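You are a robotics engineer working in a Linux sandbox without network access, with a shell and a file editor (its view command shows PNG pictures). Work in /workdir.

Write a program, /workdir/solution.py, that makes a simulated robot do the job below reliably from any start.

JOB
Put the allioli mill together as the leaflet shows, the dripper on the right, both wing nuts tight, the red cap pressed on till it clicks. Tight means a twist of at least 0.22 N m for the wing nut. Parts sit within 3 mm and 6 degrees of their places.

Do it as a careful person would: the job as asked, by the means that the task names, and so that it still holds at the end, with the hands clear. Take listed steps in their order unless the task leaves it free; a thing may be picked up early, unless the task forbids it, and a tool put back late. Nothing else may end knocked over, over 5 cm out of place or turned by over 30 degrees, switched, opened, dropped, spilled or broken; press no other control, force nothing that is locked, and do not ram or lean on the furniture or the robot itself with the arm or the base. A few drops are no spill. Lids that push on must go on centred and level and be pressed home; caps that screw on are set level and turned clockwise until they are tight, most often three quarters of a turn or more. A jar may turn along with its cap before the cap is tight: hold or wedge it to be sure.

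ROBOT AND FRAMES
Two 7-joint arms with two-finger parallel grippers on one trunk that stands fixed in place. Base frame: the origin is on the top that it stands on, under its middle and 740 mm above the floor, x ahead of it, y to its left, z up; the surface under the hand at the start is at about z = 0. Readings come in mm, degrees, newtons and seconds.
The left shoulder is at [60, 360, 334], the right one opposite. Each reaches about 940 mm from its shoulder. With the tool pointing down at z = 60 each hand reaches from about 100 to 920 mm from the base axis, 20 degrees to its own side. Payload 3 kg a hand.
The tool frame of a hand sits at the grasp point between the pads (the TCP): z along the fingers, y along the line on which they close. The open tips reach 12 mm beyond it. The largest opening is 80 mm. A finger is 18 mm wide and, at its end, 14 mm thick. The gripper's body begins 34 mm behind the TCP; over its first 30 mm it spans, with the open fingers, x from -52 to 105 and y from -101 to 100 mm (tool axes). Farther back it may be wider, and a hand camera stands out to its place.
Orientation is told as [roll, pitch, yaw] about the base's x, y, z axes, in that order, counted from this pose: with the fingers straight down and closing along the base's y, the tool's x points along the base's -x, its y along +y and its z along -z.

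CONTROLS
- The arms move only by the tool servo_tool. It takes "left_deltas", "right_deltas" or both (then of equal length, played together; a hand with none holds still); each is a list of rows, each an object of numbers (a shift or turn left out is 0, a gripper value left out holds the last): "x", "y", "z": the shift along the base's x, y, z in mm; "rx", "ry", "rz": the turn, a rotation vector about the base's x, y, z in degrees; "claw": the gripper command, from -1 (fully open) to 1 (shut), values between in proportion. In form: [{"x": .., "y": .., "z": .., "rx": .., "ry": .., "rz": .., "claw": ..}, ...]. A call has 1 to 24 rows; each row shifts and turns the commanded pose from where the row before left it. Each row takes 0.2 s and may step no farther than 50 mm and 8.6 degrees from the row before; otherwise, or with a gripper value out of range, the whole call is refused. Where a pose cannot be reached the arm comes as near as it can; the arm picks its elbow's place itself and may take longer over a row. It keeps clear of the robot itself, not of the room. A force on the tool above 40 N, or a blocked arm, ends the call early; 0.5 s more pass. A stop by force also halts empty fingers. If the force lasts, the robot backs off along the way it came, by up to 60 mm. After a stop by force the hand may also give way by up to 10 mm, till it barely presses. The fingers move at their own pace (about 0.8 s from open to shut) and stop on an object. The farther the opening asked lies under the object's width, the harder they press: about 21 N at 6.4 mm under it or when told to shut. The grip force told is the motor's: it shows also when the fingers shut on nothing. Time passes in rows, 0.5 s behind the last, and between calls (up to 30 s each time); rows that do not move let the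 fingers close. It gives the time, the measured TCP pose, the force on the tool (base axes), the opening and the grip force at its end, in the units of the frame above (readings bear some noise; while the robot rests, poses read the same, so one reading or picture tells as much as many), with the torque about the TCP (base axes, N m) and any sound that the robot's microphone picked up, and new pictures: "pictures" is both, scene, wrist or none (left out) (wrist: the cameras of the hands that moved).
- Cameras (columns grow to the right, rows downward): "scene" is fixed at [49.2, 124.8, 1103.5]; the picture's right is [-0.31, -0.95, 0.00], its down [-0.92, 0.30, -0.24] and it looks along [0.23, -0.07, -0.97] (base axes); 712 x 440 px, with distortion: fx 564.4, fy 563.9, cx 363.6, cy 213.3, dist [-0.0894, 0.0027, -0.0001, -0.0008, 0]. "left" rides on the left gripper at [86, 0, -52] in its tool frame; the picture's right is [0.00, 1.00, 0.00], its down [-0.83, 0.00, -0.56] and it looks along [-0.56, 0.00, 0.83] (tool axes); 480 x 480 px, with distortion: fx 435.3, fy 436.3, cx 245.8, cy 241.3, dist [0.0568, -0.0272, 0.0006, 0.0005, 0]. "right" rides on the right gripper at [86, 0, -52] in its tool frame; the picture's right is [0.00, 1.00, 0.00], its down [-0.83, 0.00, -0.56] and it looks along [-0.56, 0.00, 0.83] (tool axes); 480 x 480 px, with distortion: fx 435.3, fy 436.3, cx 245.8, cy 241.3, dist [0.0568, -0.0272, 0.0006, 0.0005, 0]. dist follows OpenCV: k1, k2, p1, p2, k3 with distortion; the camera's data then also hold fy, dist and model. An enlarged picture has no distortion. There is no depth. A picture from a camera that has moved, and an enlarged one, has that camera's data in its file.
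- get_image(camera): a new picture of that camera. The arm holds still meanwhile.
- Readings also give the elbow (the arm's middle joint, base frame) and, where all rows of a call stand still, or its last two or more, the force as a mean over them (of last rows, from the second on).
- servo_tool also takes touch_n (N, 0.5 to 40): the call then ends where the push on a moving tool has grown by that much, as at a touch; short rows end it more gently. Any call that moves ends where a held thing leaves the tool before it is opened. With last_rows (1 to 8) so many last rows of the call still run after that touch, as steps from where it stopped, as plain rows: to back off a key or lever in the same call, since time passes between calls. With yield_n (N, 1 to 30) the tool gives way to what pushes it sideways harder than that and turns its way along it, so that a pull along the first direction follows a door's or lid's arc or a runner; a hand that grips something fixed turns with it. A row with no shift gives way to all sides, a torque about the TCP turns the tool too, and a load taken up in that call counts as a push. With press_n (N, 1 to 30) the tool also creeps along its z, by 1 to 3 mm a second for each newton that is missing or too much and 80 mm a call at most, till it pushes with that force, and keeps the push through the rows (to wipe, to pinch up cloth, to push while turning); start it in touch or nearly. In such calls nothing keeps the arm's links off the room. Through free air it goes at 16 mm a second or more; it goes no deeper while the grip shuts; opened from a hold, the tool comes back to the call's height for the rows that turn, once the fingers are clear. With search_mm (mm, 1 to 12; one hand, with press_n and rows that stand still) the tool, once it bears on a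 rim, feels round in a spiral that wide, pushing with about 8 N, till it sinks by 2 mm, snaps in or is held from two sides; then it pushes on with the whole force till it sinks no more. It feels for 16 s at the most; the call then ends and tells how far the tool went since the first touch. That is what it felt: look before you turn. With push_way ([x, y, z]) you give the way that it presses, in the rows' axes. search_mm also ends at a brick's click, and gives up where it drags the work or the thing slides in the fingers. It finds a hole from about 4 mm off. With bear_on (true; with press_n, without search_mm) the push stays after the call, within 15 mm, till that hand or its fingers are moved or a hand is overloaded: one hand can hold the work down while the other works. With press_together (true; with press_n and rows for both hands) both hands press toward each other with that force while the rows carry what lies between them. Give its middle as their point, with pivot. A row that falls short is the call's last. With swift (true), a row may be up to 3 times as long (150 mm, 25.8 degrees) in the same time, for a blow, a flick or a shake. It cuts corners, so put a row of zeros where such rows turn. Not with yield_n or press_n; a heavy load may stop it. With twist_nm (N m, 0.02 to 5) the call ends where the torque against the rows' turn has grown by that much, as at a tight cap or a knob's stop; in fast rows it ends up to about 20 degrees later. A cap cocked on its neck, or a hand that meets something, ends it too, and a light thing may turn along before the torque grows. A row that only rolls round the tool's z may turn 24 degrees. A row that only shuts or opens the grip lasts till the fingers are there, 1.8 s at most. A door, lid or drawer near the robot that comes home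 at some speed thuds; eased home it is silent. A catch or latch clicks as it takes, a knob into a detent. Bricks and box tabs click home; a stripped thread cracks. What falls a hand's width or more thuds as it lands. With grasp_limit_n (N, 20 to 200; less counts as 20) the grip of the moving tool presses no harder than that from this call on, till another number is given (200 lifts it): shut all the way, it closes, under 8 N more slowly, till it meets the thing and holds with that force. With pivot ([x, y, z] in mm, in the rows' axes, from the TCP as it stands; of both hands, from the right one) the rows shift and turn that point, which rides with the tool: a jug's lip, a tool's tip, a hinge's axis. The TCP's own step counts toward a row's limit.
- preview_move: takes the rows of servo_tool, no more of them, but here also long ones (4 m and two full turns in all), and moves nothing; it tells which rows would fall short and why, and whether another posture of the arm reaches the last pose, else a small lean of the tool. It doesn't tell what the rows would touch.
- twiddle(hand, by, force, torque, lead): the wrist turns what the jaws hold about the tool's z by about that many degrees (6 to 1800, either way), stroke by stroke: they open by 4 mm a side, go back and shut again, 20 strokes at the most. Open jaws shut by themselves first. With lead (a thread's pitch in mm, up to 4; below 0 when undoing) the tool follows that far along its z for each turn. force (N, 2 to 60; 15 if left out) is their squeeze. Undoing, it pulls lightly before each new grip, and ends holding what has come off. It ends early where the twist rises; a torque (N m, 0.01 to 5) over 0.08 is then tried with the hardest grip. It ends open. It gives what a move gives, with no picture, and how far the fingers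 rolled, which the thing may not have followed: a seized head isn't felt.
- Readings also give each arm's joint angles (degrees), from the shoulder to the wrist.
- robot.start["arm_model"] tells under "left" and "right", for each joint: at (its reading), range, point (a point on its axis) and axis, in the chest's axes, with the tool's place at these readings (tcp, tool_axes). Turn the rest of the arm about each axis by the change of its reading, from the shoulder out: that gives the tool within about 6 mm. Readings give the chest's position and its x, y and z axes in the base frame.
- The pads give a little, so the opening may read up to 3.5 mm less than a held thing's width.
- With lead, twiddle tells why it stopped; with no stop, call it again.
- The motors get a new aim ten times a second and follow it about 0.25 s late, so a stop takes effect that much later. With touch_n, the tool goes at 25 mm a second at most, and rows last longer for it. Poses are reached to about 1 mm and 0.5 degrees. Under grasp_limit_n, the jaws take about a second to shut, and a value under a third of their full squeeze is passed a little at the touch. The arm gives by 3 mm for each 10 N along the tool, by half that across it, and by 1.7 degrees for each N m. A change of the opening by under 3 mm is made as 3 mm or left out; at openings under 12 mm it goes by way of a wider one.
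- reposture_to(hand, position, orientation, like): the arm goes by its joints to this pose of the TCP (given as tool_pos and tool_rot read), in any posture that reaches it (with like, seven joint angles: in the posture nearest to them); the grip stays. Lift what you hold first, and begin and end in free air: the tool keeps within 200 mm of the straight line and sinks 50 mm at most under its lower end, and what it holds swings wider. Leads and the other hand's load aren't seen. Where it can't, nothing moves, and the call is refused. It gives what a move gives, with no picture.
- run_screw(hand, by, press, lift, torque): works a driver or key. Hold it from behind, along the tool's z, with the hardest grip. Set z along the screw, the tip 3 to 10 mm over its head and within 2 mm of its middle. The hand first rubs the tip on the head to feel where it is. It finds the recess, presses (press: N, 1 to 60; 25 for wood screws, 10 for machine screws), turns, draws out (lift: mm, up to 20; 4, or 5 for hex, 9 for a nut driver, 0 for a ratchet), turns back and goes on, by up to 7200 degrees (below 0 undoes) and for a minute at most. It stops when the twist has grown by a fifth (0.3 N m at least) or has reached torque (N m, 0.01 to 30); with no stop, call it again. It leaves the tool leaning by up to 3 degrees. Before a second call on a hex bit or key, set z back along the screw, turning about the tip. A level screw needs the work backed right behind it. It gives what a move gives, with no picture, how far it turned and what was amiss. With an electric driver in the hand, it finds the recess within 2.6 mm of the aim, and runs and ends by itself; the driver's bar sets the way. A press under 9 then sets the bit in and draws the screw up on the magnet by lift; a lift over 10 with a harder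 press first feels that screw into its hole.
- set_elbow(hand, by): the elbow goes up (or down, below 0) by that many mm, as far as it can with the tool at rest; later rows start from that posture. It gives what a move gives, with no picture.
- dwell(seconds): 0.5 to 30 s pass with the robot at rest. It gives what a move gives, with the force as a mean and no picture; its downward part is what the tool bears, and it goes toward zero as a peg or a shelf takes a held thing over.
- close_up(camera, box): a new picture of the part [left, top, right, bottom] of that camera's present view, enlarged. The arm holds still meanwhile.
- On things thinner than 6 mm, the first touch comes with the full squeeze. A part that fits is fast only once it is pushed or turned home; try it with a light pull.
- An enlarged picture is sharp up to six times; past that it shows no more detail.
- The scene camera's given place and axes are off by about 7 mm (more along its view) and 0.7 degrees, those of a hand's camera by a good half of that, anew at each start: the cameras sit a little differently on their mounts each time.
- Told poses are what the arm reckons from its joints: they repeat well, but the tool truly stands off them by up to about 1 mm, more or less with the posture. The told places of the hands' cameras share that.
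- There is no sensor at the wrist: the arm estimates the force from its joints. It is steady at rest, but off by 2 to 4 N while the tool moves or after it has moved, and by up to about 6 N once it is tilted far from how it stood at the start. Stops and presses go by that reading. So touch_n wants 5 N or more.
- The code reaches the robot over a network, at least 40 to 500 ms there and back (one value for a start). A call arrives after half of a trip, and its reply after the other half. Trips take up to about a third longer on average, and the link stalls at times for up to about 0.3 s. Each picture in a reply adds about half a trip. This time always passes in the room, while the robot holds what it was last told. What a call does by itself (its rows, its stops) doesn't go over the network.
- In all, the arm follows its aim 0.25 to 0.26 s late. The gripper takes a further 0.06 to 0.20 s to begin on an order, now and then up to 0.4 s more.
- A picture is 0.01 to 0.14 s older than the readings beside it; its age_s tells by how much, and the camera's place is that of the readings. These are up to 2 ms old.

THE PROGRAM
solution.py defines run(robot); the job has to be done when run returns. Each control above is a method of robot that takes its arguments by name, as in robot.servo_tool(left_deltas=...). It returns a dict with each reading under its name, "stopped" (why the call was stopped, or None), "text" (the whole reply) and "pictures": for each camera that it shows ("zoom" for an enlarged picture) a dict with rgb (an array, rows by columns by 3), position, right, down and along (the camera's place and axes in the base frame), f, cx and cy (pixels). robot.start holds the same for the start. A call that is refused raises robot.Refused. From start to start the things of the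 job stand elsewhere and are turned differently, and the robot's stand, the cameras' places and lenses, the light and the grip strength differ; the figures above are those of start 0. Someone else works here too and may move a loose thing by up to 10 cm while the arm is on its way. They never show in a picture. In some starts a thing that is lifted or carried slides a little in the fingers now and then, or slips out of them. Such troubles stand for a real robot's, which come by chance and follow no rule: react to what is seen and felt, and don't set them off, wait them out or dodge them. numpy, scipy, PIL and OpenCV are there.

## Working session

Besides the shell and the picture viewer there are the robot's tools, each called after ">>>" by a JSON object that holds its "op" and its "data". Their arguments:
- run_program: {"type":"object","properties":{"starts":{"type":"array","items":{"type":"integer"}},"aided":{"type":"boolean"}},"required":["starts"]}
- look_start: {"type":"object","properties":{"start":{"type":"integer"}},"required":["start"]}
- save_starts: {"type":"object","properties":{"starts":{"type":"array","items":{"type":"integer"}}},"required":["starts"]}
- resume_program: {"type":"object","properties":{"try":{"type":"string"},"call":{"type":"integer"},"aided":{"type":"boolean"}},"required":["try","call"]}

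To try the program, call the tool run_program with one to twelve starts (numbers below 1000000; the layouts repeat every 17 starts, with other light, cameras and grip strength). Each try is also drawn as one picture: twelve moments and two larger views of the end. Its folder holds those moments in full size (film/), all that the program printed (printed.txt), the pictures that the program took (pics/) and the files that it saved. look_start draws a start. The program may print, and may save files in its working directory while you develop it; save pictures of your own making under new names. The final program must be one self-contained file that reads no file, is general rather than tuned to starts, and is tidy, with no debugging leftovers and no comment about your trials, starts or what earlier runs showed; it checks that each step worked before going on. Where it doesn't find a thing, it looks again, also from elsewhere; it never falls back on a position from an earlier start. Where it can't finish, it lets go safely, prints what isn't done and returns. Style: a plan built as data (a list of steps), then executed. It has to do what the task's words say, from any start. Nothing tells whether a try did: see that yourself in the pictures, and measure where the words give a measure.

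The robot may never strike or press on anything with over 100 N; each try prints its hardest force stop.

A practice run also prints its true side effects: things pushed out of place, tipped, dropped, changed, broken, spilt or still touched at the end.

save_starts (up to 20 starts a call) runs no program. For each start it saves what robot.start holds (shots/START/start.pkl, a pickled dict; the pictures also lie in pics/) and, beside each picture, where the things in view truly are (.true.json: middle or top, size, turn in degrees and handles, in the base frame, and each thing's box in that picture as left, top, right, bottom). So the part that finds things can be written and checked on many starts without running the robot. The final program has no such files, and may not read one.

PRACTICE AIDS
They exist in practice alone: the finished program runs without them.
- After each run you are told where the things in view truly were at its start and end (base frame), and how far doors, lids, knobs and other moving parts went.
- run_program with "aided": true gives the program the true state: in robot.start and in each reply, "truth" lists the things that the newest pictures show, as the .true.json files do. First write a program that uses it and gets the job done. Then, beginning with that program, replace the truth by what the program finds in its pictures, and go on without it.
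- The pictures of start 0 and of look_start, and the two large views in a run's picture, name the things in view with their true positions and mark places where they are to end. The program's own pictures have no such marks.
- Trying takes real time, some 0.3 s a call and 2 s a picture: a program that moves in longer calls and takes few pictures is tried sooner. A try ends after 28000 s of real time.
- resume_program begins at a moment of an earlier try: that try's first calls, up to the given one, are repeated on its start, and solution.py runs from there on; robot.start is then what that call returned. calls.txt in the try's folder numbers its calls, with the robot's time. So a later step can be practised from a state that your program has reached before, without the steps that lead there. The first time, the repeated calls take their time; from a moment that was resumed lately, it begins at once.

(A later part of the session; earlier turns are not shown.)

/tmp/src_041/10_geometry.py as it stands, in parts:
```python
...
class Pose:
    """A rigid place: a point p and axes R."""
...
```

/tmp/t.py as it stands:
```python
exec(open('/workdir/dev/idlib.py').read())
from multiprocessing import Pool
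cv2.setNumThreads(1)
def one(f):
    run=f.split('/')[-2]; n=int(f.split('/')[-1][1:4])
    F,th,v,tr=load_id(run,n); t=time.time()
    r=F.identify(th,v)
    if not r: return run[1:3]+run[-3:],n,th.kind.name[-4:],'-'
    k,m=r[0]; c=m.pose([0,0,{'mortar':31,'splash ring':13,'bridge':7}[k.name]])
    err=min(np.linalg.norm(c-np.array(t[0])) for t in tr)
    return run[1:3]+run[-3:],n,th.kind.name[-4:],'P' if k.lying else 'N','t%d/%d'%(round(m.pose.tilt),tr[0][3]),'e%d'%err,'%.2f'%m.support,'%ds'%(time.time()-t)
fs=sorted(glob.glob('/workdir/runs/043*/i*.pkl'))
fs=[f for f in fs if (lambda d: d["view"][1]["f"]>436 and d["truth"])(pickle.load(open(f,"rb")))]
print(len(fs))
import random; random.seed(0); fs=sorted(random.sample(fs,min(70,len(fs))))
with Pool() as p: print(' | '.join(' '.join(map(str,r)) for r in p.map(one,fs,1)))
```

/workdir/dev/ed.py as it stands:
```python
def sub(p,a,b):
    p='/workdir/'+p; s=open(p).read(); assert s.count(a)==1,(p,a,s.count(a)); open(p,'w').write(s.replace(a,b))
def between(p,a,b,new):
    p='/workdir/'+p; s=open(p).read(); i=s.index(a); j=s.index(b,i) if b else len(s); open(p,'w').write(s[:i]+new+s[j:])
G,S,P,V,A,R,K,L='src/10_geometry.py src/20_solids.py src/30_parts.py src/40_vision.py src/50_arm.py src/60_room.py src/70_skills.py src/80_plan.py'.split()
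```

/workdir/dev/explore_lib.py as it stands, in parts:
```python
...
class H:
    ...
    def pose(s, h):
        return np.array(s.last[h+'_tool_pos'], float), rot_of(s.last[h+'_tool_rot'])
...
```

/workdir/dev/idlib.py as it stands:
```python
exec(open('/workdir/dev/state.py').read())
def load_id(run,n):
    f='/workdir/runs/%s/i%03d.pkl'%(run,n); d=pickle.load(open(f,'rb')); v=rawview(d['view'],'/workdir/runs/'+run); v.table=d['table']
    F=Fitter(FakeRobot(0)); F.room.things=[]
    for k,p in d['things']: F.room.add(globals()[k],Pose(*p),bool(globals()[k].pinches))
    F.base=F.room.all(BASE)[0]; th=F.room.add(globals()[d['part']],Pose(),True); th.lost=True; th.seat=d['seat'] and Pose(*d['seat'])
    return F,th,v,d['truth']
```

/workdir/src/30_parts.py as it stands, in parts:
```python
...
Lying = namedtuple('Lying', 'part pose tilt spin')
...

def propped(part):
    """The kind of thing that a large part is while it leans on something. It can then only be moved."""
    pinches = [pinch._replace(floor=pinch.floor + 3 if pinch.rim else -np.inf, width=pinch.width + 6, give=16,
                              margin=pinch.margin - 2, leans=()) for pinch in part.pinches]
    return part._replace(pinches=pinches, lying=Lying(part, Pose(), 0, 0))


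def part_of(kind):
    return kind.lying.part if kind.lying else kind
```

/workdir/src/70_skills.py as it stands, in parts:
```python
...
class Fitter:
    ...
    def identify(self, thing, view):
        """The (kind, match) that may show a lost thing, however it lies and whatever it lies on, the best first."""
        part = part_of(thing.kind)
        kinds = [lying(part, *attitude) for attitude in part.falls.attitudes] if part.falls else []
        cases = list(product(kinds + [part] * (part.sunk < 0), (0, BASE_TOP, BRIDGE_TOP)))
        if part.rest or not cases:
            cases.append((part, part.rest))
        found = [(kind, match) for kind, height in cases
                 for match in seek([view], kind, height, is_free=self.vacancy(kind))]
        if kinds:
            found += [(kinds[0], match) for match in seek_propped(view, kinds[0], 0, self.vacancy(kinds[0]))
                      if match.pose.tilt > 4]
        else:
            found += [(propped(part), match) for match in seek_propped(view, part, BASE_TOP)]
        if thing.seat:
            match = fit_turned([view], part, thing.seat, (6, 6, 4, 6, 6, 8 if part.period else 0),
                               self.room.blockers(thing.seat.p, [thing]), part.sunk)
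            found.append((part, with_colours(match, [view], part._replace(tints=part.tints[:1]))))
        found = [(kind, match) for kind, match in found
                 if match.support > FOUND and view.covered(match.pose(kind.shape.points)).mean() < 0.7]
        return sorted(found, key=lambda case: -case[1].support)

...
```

```bash
cd /workdir && python - <<'E'
exec(open('/workdir/dev/ed.py').read())
between(P,'def propped','def part_of','''def propped(part, pose):
    """The kind of thing that a large part is while it leans on something at that pose. It can then only be moved."""
    roll = np.clip(np.degrees(np.arcsin(pose.R[2, 1])), -18, 18)
    pinches = [pinch._replace(floor=pinch.floor + 3) if pinch.rim else pinch._replace(floor=-np.inf, slant=-roll)
               for pinch in part.pinches]
    pinches = [pinch._replace(width=pinch.width + 4, margin=pinch.margin - 2, leans=(), give=40) for pinch in pinches]
    return part._replace(pinches=pinches, lying=Lying(part, Pose(), 0, 0))


''')
sub(K,"(propped(part), match) for","(propped(part, match.pose), match) for")
E
sed -i 's/ and d\["truth"\])/ and d["truth"] and d["part"] in ("MORTAR","RING","BRIDGE"))/' /tmp/t.py; OMP_NUM_THREADS=1 OPENBLAS_NUM_THREADS=1 timeout 560 python /tmp/t.py
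```

```text
123
43224 18 rtar P t0/0 e3 0.66 2s | 43224 25 rtar N t0/0 e1 0.83 2s | 43227 29 ring N t0/0 e1 0.92 3s | 43227 64 ring N t14/14 e1 0.87 3s | 43227 79 idge N t0/0 e0 0.92 5s | 43227 85 idge P t15/15 e1 0.89 5s | 43227 95 idge N t0/0 e0 0.96 5s | 43229 9 rtar P t0/0 e1 0.72 3s | 43229 21 rtar N t0/0 e0 0.80 1s | 43229 37 ring P t0/0 e2 0.84 3s | 43229 49 ring N t0/0 e1 0.90 3s | 43229 64 idge N t0/180 e1 0.83 5s | 43230 95 ring P t0/0 e1 0.84 3s | 43230 153 ring P t0/0 e1 0.85 3s | 43230 157 ring P t0/0 e1 0.80 3s | 43230 211 ring P t0/0 e1 0.85 3s | 43230 273 ring P t0/0 e1 0.81 3s | 43231 22 rtar P t0/0 e2 0.83 1s | 43231 28 rtar P t0/0 e1 0.81 5s | 43231 40 rtar P t0/0 e1 0.80 1s | 43231 64 rtar P t0/0 e1 0.81 3s | 43231 77 rtar P t1/0 e1 0.80 3s | 43231 89 rtar P t1/0 e2 0.80 3s | 43231 105 ring P t12/12 e2 0.82 4s | 43231 111 ring N t0/0 e1 0.86 3s | 43231 122 ring N t11/11 e1 0.87 2s | 43231 144 idge P t25/25 e1 0.90 5s | 43231 167 idge P t29/29 e1 0.88 6s | 43231 179 idge P t29/29 e1 0.86 5s | 43231 188 idge P t29/29 e2 0.88 6s | 43231 191 idge P t29/29 e3 0.90 6s | 43231 207 idge P t28/29 e584 0.59 4s | 43231 213 idge P t29/29 e2 0.88 5s | 43231 216 idge P t25/29 e579 0.58 5s | 43231 218 idge P t25/29 e607 0.60 5s | 43231 219 idge P t25/29 e585 0.56 5s | 43231 220 idge P t26/29 e650 0.57 4s | 43231 222 idge P t29/29 e1 0.88 5s | 43231 224 idge P t29/29 e1 0.89 5s | 43231 229 idge P t29/29 e1 0.88 5s | 43231 241 idge P t29/29 e1 0.87 5s | 43231 278 idge P t29/29 e2 0.87 5s | 43231 280 idge - | 43231 283 idge P t28/29 e606 0.58 5s | 43231 284 idge P t30/29 e588 0.62 5s | 43231 293 idge P t29/29 e1 0.89 6s | 43231 299 idge P t29/29 e1 0.90 6s | 43231 305 idge P t29/29 e1 0.85 6s | 43231 344 idge P t29/29 e2 0.88 6s | 43231 352 idge P t29/29 e631 0.59 5s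 | 43231 356 idge P t29/29 e1 0.89 5s | 43231 361 idge P t29/29 e1 0.89 6s | 43231 367 idge P t29/29 e1 0.89 5s | 43231 373 idge P t29/29 e1 0.86 6s | 43231 413 idge P t29/29 e585 0.58 5s | 43231 414 idge P t25/29 e583 0.62 5s | 43231 421 idge P t25/29 e581 0.61 5s | 43231 426 idge P t29/29 e2 0.88 6s | 43231 430 idge P t29/29 e585 0.62 4s | 43231 432 idge P t25/29 e602 0.57 5s | 43231 435 idge P t29/29 e1 0.84 5s | 43231 442 idge P t29/29 e1 0.89 6s | 43231 448 idge P t29/29 e1 0.90 5s | 43231 490 idge - | 43231 492 idge P t29/29 e2 0.89 5s | 43231 494 idge P t26/29 e583 0.60 4s | 43231 496 idge - | 43231 498 idge P t29/29 e606 0.62 4s | 43232 31 rtar N t0/0 e2 0.88 1s | 43232 68 idge N t0/0 e2 0.96 6s
```

```bash
cd /workdir && ls && wc -l src/*.py && cat dev/build.sh && cat src/10_geometry.py src/20_solids.py
```

```text
dev
pics
runs
shots
solution.py
src
start0
   97 src/10_geometry.py
  147 src/20_solids.py
  247 src/30_parts.py
  316 src/40_vision.py
  149 src/50_arm.py
  216 src/60_room.py
  609 src/70_skills.py
   42 src/80_plan.py
 1823 total
#!/bin/bash
# build.sh [final | extra.py]
cd /workdir
if [ "$1" = final ]; then cat src/*.py > solution.py; else cat src/*.py dev/suffix.py $1 > solution.py; fi
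python -c "import ast;ast.parse(open('solution.py').read());exec(open('solution.py').read().replace(\"open('log.txt','w')\",\"open('/tmp/log.txt','w')\"))"
import heapq
import re
from collections import namedtuple
from itertools import chain, islice, product

import cv2
import numpy as np
from scipy.spatial.transform import Rotation

UP = np.array([0.0, 0.0, 1.0])
TOOL_DOWN = np.diag([-1.0, 1.0, -1.0])


# ---------------------------------------------------------------- geometry

def turn(vector_deg):
    """Rotation matrix of a rotation vector in degrees."""
    return cv2.Rodrigues(np.radians(np.asarray(vector_deg, float)))[0]


def turn_vector(matrix):
    return Rotation.from_matrix(matrix).as_rotvec(degrees=True)


def wrap(angle, period=360.0):
    return (angle + period / 2) % period - period / 2


def unit(vectors):
    return vectors / np.maximum(np.linalg.norm(vectors, axis=-1, keepdims=True), 1e-9)


def heading(vector):
    return float(np.degrees(np.arctan2(vector[1], vector[0])))


def direction(angle):
    return np.array([np.cos(np.radians(angle)), np.sin(np.radians(angle)), 0.0])


def tool_axes(yaw, lean=0.0):
    """Tool pointing down, turned by yaw, its body leant ahead about the closing line."""
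    return turn([0, 0, yaw]) @ turn([0, lean, 0]) @ TOOL_DOWN


class Pose:
    """A rigid place: a point p and axes R."""

    def __init__(self, p=(0, 0, 0), R=None):
        self.p = np.array(p, float)
        self.R = np.eye(3) if R is None else np.array(R, float)

    @staticmethod
    def upright(x, y, z, yaw=0.0):
        return Pose([x, y, z], turn([0, 0, yaw]))

    def __matmul__(self, other):
        return Pose(self.p + self.R @ other.p, self.R @ other.R)

    def __call__(self, points):
        return np.asarray(points, float) @ self.R.T + self.p

    def local(self, points):
        return (np.asarray(points, float) - self.p) @ self.R

    def inverse(self):
        return Pose(-self.R.T @ self.p, self.R.T)

    def shifted(self, shift):
        return Pose(self.p + shift, self.R)

    def raised(self, height):
        return self.shifted(height * UP)

    def nudged(self, change):
        """Shifted and turned in its own axes by (x, y, z, rx, ry, rz)."""
        return self @ Pose(change[:3], turn(change[3:]))

    def spun(self, angle):
        """Turned about its own z."""
        return self.nudged([0, 0, 0, 0, 0, angle])

    def towards(self, other, share):
        swing = turn(share * turn_vector(other.R @ self.R.T))
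        return Pose(self.p + share * (other.p - self.p), swing @ self.R)

    def gap(self, other):
        """Distance in mm and angle in degrees to another pose."""
        return np.linalg.norm(other.p - self.p), np.linalg.norm(turn_vector(other.R @ self.R.T))

    @property
    def yaw(self):
        return heading(self.R[:, 0])

    @property
    def tilt(self):
        return float(np.degrees(np.arccos(np.clip(self.R[2, 2], -1, 1))))


# ------------------------------------------------------------------ solids

SKIN = 0.25


class Outline:
    """A flat polygon, drawn finely, that tells which points lie well inside it."""
    SCALE = 10

    def __init__(self, corners):
        corners = np.asarray(corners, float)
        self.origin = corners.min(0) - 1
        size = ((corners.max(0) + 1 - self.origin) * self.SCALE).astype(int)
        mask = np.zeros((size[1] + 1, size[0] + 1), np.uint8)
        cv2.fillPoly(mask, [np.round((corners - self.origin) * self.SCALE).astype(np.int32)], 1)
        self.mask = cv2.erode(mask, np.ones((7, 7), np.uint8)).astype(bool)

    def holds(self, u, v):
        col = np.clip((u - self.origin[0]) * self.SCALE, 0, self.mask.shape[1] - 1).astype(int)
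        row = np.clip((v - self.origin[1]) * self.SCALE, 0, self.mask.shape[0] - 1).astype(int)
        return self.mask[row, col]


def along_line(start, end, count):
    share = (np.arange(count)[:, None] + 0.5) / count
    return start + share * (end - start), np.tile(unit(end - start), (count, 1))


def along_circle(centre, radius, count):
    angle = np.arange(count) * 2 * np.pi / count
    out = np.stack([np.cos(angle), np.sin(angle), 0 * angle], 1)
    return centre + radius * out, np.cross(UP, out)


class Lathe:
    """A solid turned about an upright axis. Its profile lists (radius, height, marks):
    'c' marks a circle that shows as an edge, 'o' one that shows only where it is the outline,
    and 's' a side, up to the next point, whose outline shows."""

    def __init__(self, profile, at=(0, 0), pitch=2.0):
        self.profile = np.array([point[:2] for point in profile], float)
        self.marks = [point[2] for point in profile]
        self.centre = np.array([at[0], at[1], 0.0])
        self.pitch = pitch
        self.outline = Outline([(r if r > 0 else -1, z) for r, z in self.profile])

    def holds(self, points):
        radius = np.hypot(points[..., 0] - self.centre[0], points[..., 1] - self.centre[1])
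        return self.outline.holds(radius, points[..., 2])

    def edges(self, eye):
        eye = eye - self.centre
        sides = np.roll(self.profile, -1, 0) - self.profile
        for index, ((r, z), (dr, dz), marks) in enumerate(zip(self.profile, sides, self.marks)):
            if 'c' in marks or 'o' in marks:
                points, tangents = along_circle(z * UP, r, 4 * max(5, round(1.5 * r / self.pitch)))
                outward = points[:, :2] @ eye[:2] / r - r
                facing = [outward * side[1] > (eye[2] - z) * side[0] for side in (sides[index - 1], sides[index])]
                shown = (facing[0] != facing[1]) | ('c' in marks)
                yield self.centre + points[shown], tangents[shown]
            if 's' in marks:
                cosine = (r + (eye[2] - z) * dr / dz) / max(np.hypot(*eye[:2]), 1e-6)
                for side in (-1, 1) if abs(cosine) < 0.98 else ():
                    out = direction(heading(eye) + side * np.degrees(np.arccos(cosine)))
                    start = self.centre + r * out + z * UP
                    yield along_line(start, start + dr * out + dz * UP, max(2, round(abs(dz) / self.pitch)))


class Slab:
    """A polygon in two axes, drawn out from low to high along the third, with round holes (u, v, radius)."""

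    def __init__(self, corners, low, high, axes=(0, 1, 2), holes=(), pitch=2.0):
        self.corners, self.low, self.high = np.array(corners, float), low, high
        self.axes, self.holes, self.pitch = axes, holes, pitch
        self.outline = Outline(corners)

    def holds(self, points):
        u, v, w = (points[..., axis] for axis in self.axes)
        inside = self.outline.holds(u, v) & (w > self.low + SKIN) & (w < self.high - SKIN)
        for hole_u, hole_v, radius in self.holes:
            inside &= np.hypot(u - hole_u, v - hole_v) > radius + SKIN
        return inside

    def point(self, corner, w):
        point = np.zeros(3)
        point[list(self.axes)] = corner[0], corner[1], w
        return point

    def edges(self, eye):
        for first, second in zip(self.corners, np.roll(self.corners, -1, 0)):
            for ends in (((first, self.low), (second, self.low)), ((first, self.high), (second, self.high)),
                         ((first, self.low), (first, self.high))):
                start, end = self.point(*ends[0]), self.point(*ends[1])
                yield along_line(start, end, max(2, round(np.linalg.norm(end - start) / self.pitch)))
        for u, v, radius in self.holes:
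            yield along_circle(self.point((u, v), self.high), radius, 4 * max(6, round(radius)))


def block(xs, ys, zs, **options):
    return Slab([(xs[0], ys[0]), (xs[1], ys[0]), (xs[1], ys[1]), (xs[0], ys[1])], *zs, **options)


class Tipped:
    """A shape at another pose."""

    def __init__(self, shape, pose):
        self.shape, self.pose = shape, pose

    def holds(self, points):
        return self.shape.holds(self.pose.local(points))

    def edges(self, eye):
        points, tangents = self.shape.edges(self.pose.local(eye))
        yield self.pose(points), tangents @ self.pose.R.T


class Shape:
    """Solids fixed together, with their foot at z = 0."""

    def __init__(self, *solids):
        self.solids = solids
        self.points = self.edges(np.array([0.0, 1e4, 0.0]))[0]
        self.low, self.high = self.points.min(0) - 1, self.points.max(0) + 1

    def edges(self, eye):
        pieces = [piece for solid in self.solids for piece in solid.edges(eye)]
        return np.vstack([piece[0] for piece in pieces]), np.vstack([piece[1] for piece in pieces])

    def holds(self, points):
        return np.any([solid.holds(points) for solid in self.solids], axis=0)

    def hides(self, points, eye):
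        """Which of the points this shape hides from the eye (all in its own axes)."""
        rays = unit(eye - points)
        rays = np.where(np.abs(rays) < 1e-6, 1e-6, rays)
        walls = np.stack([(self.low - points) / rays, (self.high - points) / rays])
        enter = np.maximum(walls.min(0).max(1), 0.0)
        leave = np.minimum(walls.max(0).min(1), np.linalg.norm(eye - points, axis=1))
        crossing = np.flatnonzero(leave > enter)
        hidden = np.zeros(len(points), bool)
        if len(crossing):
            count = int(np.clip((leave - enter)[crossing].max() / 0.8, 8, 120))
            steps = enter[crossing, None] + (leave - enter)[crossing, None] * np.linspace(0, 1, count) ** 1.5
            hidden[crossing] = self.holds(points[crossing, None] + steps[..., None] * rays[crossing, None]).any(1)
        return hidden
```

```bash
cd /workdir && cat src/30_parts.py
```

```text
# ------------------------------------------------------- the mill's parts

def dots(xs, ys, z):
    return np.array([(x, y, z) for x in xs for y in ys], float)


def hoop(radii, z, at=(0, 0)):
    return np.vstack([along_circle(np.array([at[0], at[1], z]), r, max(6, round(r)))[0] for r in radii])


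def border(half_x, half_y, z):
    xs, ys = np.linspace(-half_x, half_x, 15), np.linspace(-half_y, half_y, 7)
    return np.vstack([dots(xs, (-half_y, half_y), z), dots((-half_x, half_x), ys, z)])


LEANS = (0, -35, -20, -10, 15, 30, 42, 55)
LOW_LEANS = (-20, 42)  # as far as a hand can lean either way with its fingers on the table

Drum = namedtuple('Drum', 'x y radius bottom top')
Crate = namedtuple('Crate', 'middle half slope', defaults=(0.0,))
Pinch = namedtuple('Pinch', 'height floor width margin yaws at rim slant rake leans give',
                   defaults=(None, (0, 0), 0.0, 0.0, 0.0, (0,), 4.5))
Pinch.__doc__ = """A way to hold a thing. height: of the grasp point; floor: the lowest that a fingertip may come;
margin: room for each open finger; yaws: of the hand against the thing (None: any); at: where on the thing;
rim, slant: the radius and the outward slope of a wall that is pinched;
rake: how far a finger may shove it to the hand's middle;
leans: of the hand, at which the thing can be fitted or turned up (at others it can only be moved);
give: how much less than the width the opening may read."""
Falls = namedtuple('Falls', 'waist width attitudes')
Falls.__doc__ = """Where and how wide a fallen part is pinched, and the (tilt, turn about itself) in which it may lie."""
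Lying = namedtuple('Lying', 'part pose tilt spin')
Kind = namedtuple('Kind', 'name shape tints bulk period pinches rest sunk guesses count falls lying mark',
                  defaults=((), 0.0, -1.0, (0,), 1, None, None, None))
Kind.__doc__ = """What a sort of thing looks like and how it is held.
tints: (colour, points, weight) seen from above, its main colour first; a weight below zero means 'not this colour'.
bulk: rough solids to keep clear of.  period: the turn after which it looks the same (0: round).
pinches: the ways to hold it, the best first.
rest: the height of its foot before use.  sunk: hidden up to there.  guesses: turns that are easily mistaken.
mark: the detail that tells its ends apart."""

BASE_TOP, POST_TOP, BRIDGE_TOP, STUD_TOP = 16.0, 106.0, 120.0, 132.0
POST_X, DRIPPER_X = 85.0, 36.0

BASE = Kind(
    'base',
    Shape(block((-110, 110), (-65, 65), (0, 16), pitch=6),
          Lathe([(37.5, 16, ''), (42, 16, ''), (42, 25, 'c'), (37.5, 25, 'c')], pitch=3),
          *[Lathe([(0, 16, ''), (12.5, 16, ''), (8, 22, 's'), (8, POST_TOP, 'c'), (3, POST_TOP, 's'),
                   (3, STUD_TOP - 2, ''), (2, STUD_TOP, 'c'), (0, STUD_TOP, '')], at=(x, 0), pitch=2.5)
            for x in (-POST_X, POST_X)],
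          *[Lathe([(0, 16, ''), (4.2, 16, ''), (4.2, 19.3, 'c'), (0, 19.3, '')], at=(x, y))
            for x in (-97, 97) for y in (-52, 52)]),
    [('brown', dots(np.linspace(-104, 104, 17), (-59, -46, 46, 59), 16), 1), ('yellow', hoop([39], 25), 1),
     ('brown', border(118, 73, 16), -0.7)],
    [Crate((0, 0, 8), (110, 65, 8)), Drum(0, 0, 42, 0, 25)]
    + [Drum(x, 0, r, 0, top) for x in (-POST_X, POST_X) for r, top in ((8.5, POST_TOP), (3, STUD_TOP))],
    180, sunk=1)

LEAFLET = Kind(
    'leaflet',
    Shape(Slab([(-96.4, 5.4), (55.4, 264), (56.4, 264), (-95.4, 5.4)], -210, 210, axes=(1, 2, 0), pitch=8)),
    [('pale', dots(np.linspace(-203, 203, 30), [-92], 13), 1),
     ('pale', dots(np.linspace(-203, 203, 30), [-76], 40), 0.4),
     ('blue', dots(np.linspace(-203, 203, 30), [-108], 5), 1),
     ('blue', dots((-222, 222), (-92, -80, -68), 13), 0.5)],
    [Crate((0, -14, 131), (212, 153, 9), 60.0), Crate((0, 60, 110), (212, 38, 110))],
    360)

BEATER_SOCKET, DRIPPER_SOCKET = 40.0, -45.0
HOLDER = Kind(
    'holder',
    Shape(block((-75, 75), (-35, 35), (0, 11.5), pitch=4),
          Lathe([(18, 11, ''), (25, 11, 's'), (25, 98, 'c'), (18, 98, '')], at=(BEATER_SOCKET, 0)),
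          Lathe([(7, 11, ''), (14, 11, 's'), (14, 38, ''), (7, 38, '')], at=(DRIPPER_SOCKET, 0))),
    [],
    [Crate((0, 0, 6), (75, 35, 6)), Drum(BEATER_SOCKET, 0, 25, 0, 98), Drum(DRIPPER_SOCKET, 0, 14, 0, 38)],
    360)

MORTAR = Kind(
    'mortar',
    Shape(Lathe([(0, 0, ''), (35.4, 0, 'cs'), (35.4, 8.5, 's'), (46, 30, 'os'), (51, 49, 'os'), (51.7, 57, 'os'),
                 (51.1, 62, 'c'), (45.9, 62, 'c'), (44, 48, ''), (38, 30, ''), (26, 13.8, 'c'), (0, 13.8, '')])),
    [('yellow', hoop([40, 48], 62), 1), ('yellow', hoop([58], 62), -0.7)],
    [Drum(0, 0, 36, 0, 12), Drum(0, 0, 46, 12, 30), Drum(0, 0, 52, 30, 62)],
    0, [Pinch(height=53, floor=38, width=6.5, margin=10, rim=47.5, slant=9, leans=LEANS)])

RING = Kind(
    'splash ring',
    Shape(Lathe([(40.4, 0, 'c'), (44, 0, ''), (44.5, 7, ''), (51.1, 7, 'os'), (51.1, 9.7, 'c'), (45.6, 9.7, 's'),
                 (45.6, 26, 'c'), (41.5, 26, 'c')])),
    [('pale', hoop([43.6], 26), 1), ('blue', hoop([8, 18], 0), 0.7), ('pale', hoop([59], 10), -0.5)],
    [Drum(0, 0, 51, 0, 10), Drum(0, 0, 46, 0, 26)],
    0, [Pinch(height=19, floor=11.5, width=4.2, margin=10, rim=43.6, leans=LEANS)])

BRIDGE = Kind(
    'bridge',
    Shape(block((-100, 100), (-26, 26), (0, 14), pitch=3,
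                holes=[(0, 0, 17.9), (DRIPPER_X, 0, 7.3), (-POST_X, 0, 3.8), (POST_X, 0, 3.8)])),
    [('wood', np.vstack([dots(np.linspace(-95, 95, 20), (-22, 22), 14), dots((-70, -36, 60), [0], 14)]), 1),
     ('wood', hoop([6], 14), -0.4), ('wood', border(106, 32, 14), -0.7)],
    [Crate((0, 0, 7), (100, 26, 7))],
    360, [Pinch(height=7, floor=3, width=52, margin=9, yaws=(0,), at=(x, 0), leans=(0, -20, 15))
          for x in (-12, -28, 20, -44, 44, -60, -76, 76)],
    rest=14, guesses=(0, 180), mark=Shape(Lathe([(0, 13, ''), (7.3, 14, 'c'), (0, 14, '')], (DRIPPER_X, 0), 1)))

WING = [(7.3, 2.6), (18.7, 11.3), (18.7, 21.8), (12, 21.8), (7.3, 12.1)]
NUT = Kind(
    'wing nut',
    Shape(Lathe([(3.25, 0, ''), (8.5, 0, 'cs'), (8.5, 12, 'c'), (3.25, 12, 'c')], pitch=1),
          *[Slab([(side * x, z) for x, z in WING], -1.6, 1.6, axes=(0, 2, 1), pitch=1.5) for side in (-1, 1)]),
    [('yellow', hoop([6], 12), 1), ('blue', dots((-15, -12, 12, 15), [0], 17), -0.6),
     ('blue', np.vstack([hoop([27], 8), dots((-10, 0, 10), (-16, 16), 8)]), 1)],
    [Drum(0, 0, 8.5, 0, 12), Crate((0, 0, 13), (19, 2, 9))],
    180, [Pinch(height=7, floor=2, width=17, margin=7, yaws=(0, -15, 15, 180, 165, 195), rake=24),
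          Pinch(height=7, floor=2, width=17, margin=8, yaws=(-30, 30, 150, 210), rake=23),
          Pinch(height=14, floor=2, width=37.4, margin=7, yaws=(90, -90)),
          Pinch(height=10, floor=2, width=37.4, margin=5, rake=15, leans=(), give=30)],
    guesses=(0, 60, -60), count=2,
    falls=Falls((0, 0, 14), 37.4, [(90, 72), (90, 90), (90, 108), (125, 90), (180, 90)]))

BEATER = Kind(
    'beater',
    Shape(Lathe([(0, 0, ''), (4, 0, ''), (4, 71, ''), (17.5, 71, ''), (17.5, 83, ''), (21.5, 83, 'cs'), (21.5, 88, 'c'),
                 (8.95, 88, 'cs'), (8.95, 143, 'c'), (2.8, 143, ''), (2.8, 153, 's'), (2.8, 162, ''), (2, 164, 'c'),
                 (0, 164, '')], pitch=1.5),
          block((-4, 4), (-4, 4), (143, 152), pitch=1)),
    [('wood', dots((-4, 4), (-4, 4), 115), 0.6), ('pale', hoop([14, 19], 88), 1), ('pale', hoop([26], 84), -0.7)],
    [Drum(0, 0, 15.5, 0, 71), Drum(0, 0, 21.5, 71, 88), Drum(0, 0, 9, 88, 143), Drum(0, 0, 5.7, 143, 152),
     Drum(0, 0, 3, 152, 164)],
    180, [Pinch(height=138, floor=120, width=18, margin=10, leans=LEANS)], rest=15, sunk=82, guesses=(0, 30, -30),
    falls=Falls((0, 0, 125), 18, [(80, 90), (103, 90)]))

DRIPPER = Kind(
    'dripper',
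    Shape(Lathe([(0, 0, ''), (1.9, 0, 'cs'), (6.7, 11, 's'), (6.7, 22, ''), (10.4, 22, 'cs'), (10.4, 25, 's'),
                 (20, 40, 's'), (20, 62, 'c'), (16.9, 62, 'c'), (16.9, 41, ''), (5, 28, ''), (0, 28, '')],
                pitch=1.5)),
    [('yellow', hoop([13, 18.5], 62), 1), ('yellow', hoop([26], 62), -0.8)],
    [Drum(0, 0, 7, 0, 22), Drum(0, 0, 20, 22, 62)],
    0, [Pinch(height=57, floor=43, width=40, margin=8, leans=LEANS)], rest=16, sunk=24,
    falls=Falls((0, 0, 51), 40, [(66, 0), (90, 0), (180, 0)]))

LID = Kind(
    'dripper lid',
    Shape(Lathe([(0, 0, ''), (14.9, 0, 'cs'), (16.3, 2, 's'), (16.3, 7, ''), (20, 7, 'cs'), (20, 10, 'c'),
                 (6.5, 10, 'cs'), (6.5, 21.5, 'c'), (5, 23, 'c'), (0, 23, '')], pitch=1.2)),
    [('green', hoop([9, 16], 10), 1), ('green', hoop([26], 10), -0.7)],
    [Drum(0, 0, 20, 0, 10), Drum(0, 0, 6.5, 0, 23)],
    0, [Pinch(height=17, floor=11.5, width=13, margin=8, rake=24)],
    falls=Falls((0, 0, 8.5), 40, [(140, 0), (180, 0)]))

KNOB_X = -49.0
CRANK = Kind(
    'crank',
    Shape(block((-10.9, 10.9), (-10.9, 10.9), (0, 10.2), pitch=1.5),
          block((-4.4, 4.4), (-4.4, 4.4), (10.1, 10.2), pitch=0.7),
          block((-57, -11), (-7, 7), (0, 5), pitch=2),
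          Lathe([(0, 5, ''), (6, 5, 's'), (9.5, 12, 's'), (9.5, 36.5, 'c'), (7, 40, 'c'), (0, 40, '')],
                at=(KNOB_X, 0), pitch=1.5)),
    [('green', np.vstack([dots((-8, 8), (-8, 0, 8), 8), dots((-30, -22, -15), (-3, 3), 8)]), 1),
     ('wood', hoop([5], 37, (KNOB_X, 0)), 0.8), ('green', dots((-25, -5, 17), (-17, 17), 8), -0.5)],
    [Crate((0, 0, 5), (11, 11, 5)), Crate((-30, 0, 3), (27, 7, 3)), Drum(KNOB_X, 0, 9.5, 0, 40)],
    360, [Pinch(height=6, floor=2, width=22, margin=8, yaws=(180,)),
          Pinch(height=28, floor=14, width=19, margin=8, at=(KNOB_X, 0), leans=())],
    falls=Falls((KNOB_X, 0, 28), 19, [(90, 90), (90, -90), (153, 0)]))

CAP = Kind(
    'red cap',
    Shape(Lathe([(3.5, 0, 'c'), (9, 0, 'cs'), (9, 14, 'cs'), (6, 17, 'c'), (0, 17, ''), (0, 10, ''), (3.5, 10, '')],
                pitch=1)),
    [('red', hoop([2, 6], 15), 1), ('red', hoop([18], 10), -0.4), ('blue', hoop([20], 8), 0.4)],
    [Drum(0, 0, 9, 0, 17)],
    0, [Pinch(height=9, floor=2, width=18, margin=7, rake=24)],
    falls=Falls((0, 0, 10), 18, [(90, 0), (180, 0)]))

STOCK = (LEAFLET, MORTAR, RING, BRIDGE, BEATER, DRIPPER, LID, CRANK, NUT, CAP)
BRIDGE_REST = Kind('bridge rest', None, [],
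                   [Crate((x, 0, 7), (6, 30, 7)) for x in (-60, 60)] + [Crate((0, 0, 4), (54, 8, 4))], 180)
MAST = Kind('camera mast', None, [], [Drum(25, 0, 65, 0, 80), Drum(0, 0, 35, 0, 1000)], 0)
ARM_FOOT = Kind('arm foot', None, [], [Drum(-30, 0, 112, 0, 60), Drum(0, 0, 85, 0, 400)], 0)

# One finger, in the tool's axes, with its pad at y = 0; a little oversize, to mask it in pictures.
FINGER = Shape(Slab([(-1.2, 12.8), (15, 12.8), (15, -9), (28, -27), (28, -40), (9, -40), (9, -14), (-1.2, -11.5)],
                    -11, 11, axes=(1, 2, 0)))


def filling(solid):
    """Points that fill a drum or a crate."""
    if isinstance(solid, Drum):
        heights = np.linspace(solid.bottom, solid.top, int(solid.top - solid.bottom) // 3 + 2)
        return np.vstack([hoop(solid.radius * np.array([0.5, 1]), z, solid[:2]) for z in heights])
    return np.array(list(product(*(np.linspace(-half, half, int(half) + 1) for half in solid.half)))) + solid.middle


def crate_round(points):
    low, high = points.min(0), points.max(0)
    return Crate((low + high) / 2, (high - low) / 2)


def clutches(clouds):
    """Yields pinches from all sides on each of a thing's solids, by which it can at least be moved."""
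    for cloud, yaw in product(clouds, range(0, 180, 30)):
        frame = Pose.upright(*cloud.mean(0), yaw)
        x, y, z = frame.local(np.vstack(clouds)).T
        rise = max(0.0, z[abs(x) < 26].max() - 30)
        between = y[(abs(x) < 11) & (z > rise - 11)]
        if rise < 8 and np.ptp(between) < 68:
            middle, width = frame([0, (between.min() + between.max()) / 2, rise]), np.ptp(between)
            yield Pinch(height=middle[2], floor=1.5, width=width, margin=5, yaws=(yaw, yaw + 180), at=middle[:2],
                        rake=min(20.0, 35 - width / 2), leans=(), give=width)


def lying(part, tilt, spin):
    """The kind of thing that a part is while it lies tipped over. It then leans towards x, its waist above the
    origin, and the hand turns it up by leaning from one side to the other."""
    pose = Pose(R=turn([0, tilt, 0]) @ turn([0, 0, spin]))
    pose.p = -pose(part.falls.waist) * (1, 1, 0) - Shape(Tipped(part.shape, pose)).points[:, 2].min() * UP
    shape, waist = Shape(Tipped(part.shape, pose)), pose(part.falls.waist)[2]
    xs, ys, zs = (np.arange(low - 9, high + 9, 1.5) for low, high in zip(shape.low, shape.high))
    grid = np.stack(np.meshgrid(xs, ys, zs, indexing='ij'), -1)
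    beside = 1.5 * cv2.distanceTransform((~shape.holds(grid).any(2)).astype(np.uint8), cv2.DIST_L2, 3)
    inner, outer = (grid[band, 0] * (1, 1, 0) + waist * UP for band in (beside == 0, (beside > 4) & (beside < 7)))
    inner, outer = (points[::len(points) // 60 + 1] for points in (inner, outer))
    colour, clouds = part.tints[0][0], [pose(filling(solid)) for solid in part.bulk]
    period, yaws = (0, range(0, 360, 30)) if tilt == 180 and not part.period else (360, [0])
    pinch = Pinch(height=waist, floor=1.5, width=part.falls.width, margin=8, give=20)
    pinches = [pinch._replace(yaws=[yaw + 180 for yaw in yaws], leans=(-20, -35)),
               pinch._replace(yaws=yaws, leans=(42, 55)),
               *sorted(clutches(clouds), key=lambda clutch: clutch.width + np.hypot(*clutch.at))]
    return Kind(part.name, shape, [(colour, inner, 0.5), ('blue', inner, -1), (colour, outer, -0.7)],
                [crate_round(cloud) for cloud in clouds], period, pinches if tilt > 60 else part.pinches,
                guesses=range(-135, 181, 45) if period else (0,), lying=Lying(part, pose, tilt, spin))


def propped(part, pose):
    """The kind of thing that a large part is while it leans on something at that pose. It can then only be moved."""
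    roll = np.clip(np.degrees(np.arcsin(pose.R[2, 1])), -18, 18)
    pinches = [pinch._replace(floor=pinch.floor + 3) if pinch.rim else pinch._replace(floor=-np.inf, slant=-roll)
               for pinch in part.pinches]
    pinches = [pinch._replace(width=pinch.width + 4, margin=pinch.margin - 2, leans=(), give=40) for pinch in pinches]
    return part._replace(pinches=pinches, lying=Lying(part, Pose(), 0, 0))


def part_of(kind):
    return kind.lying.part if kind.lying else kind
```

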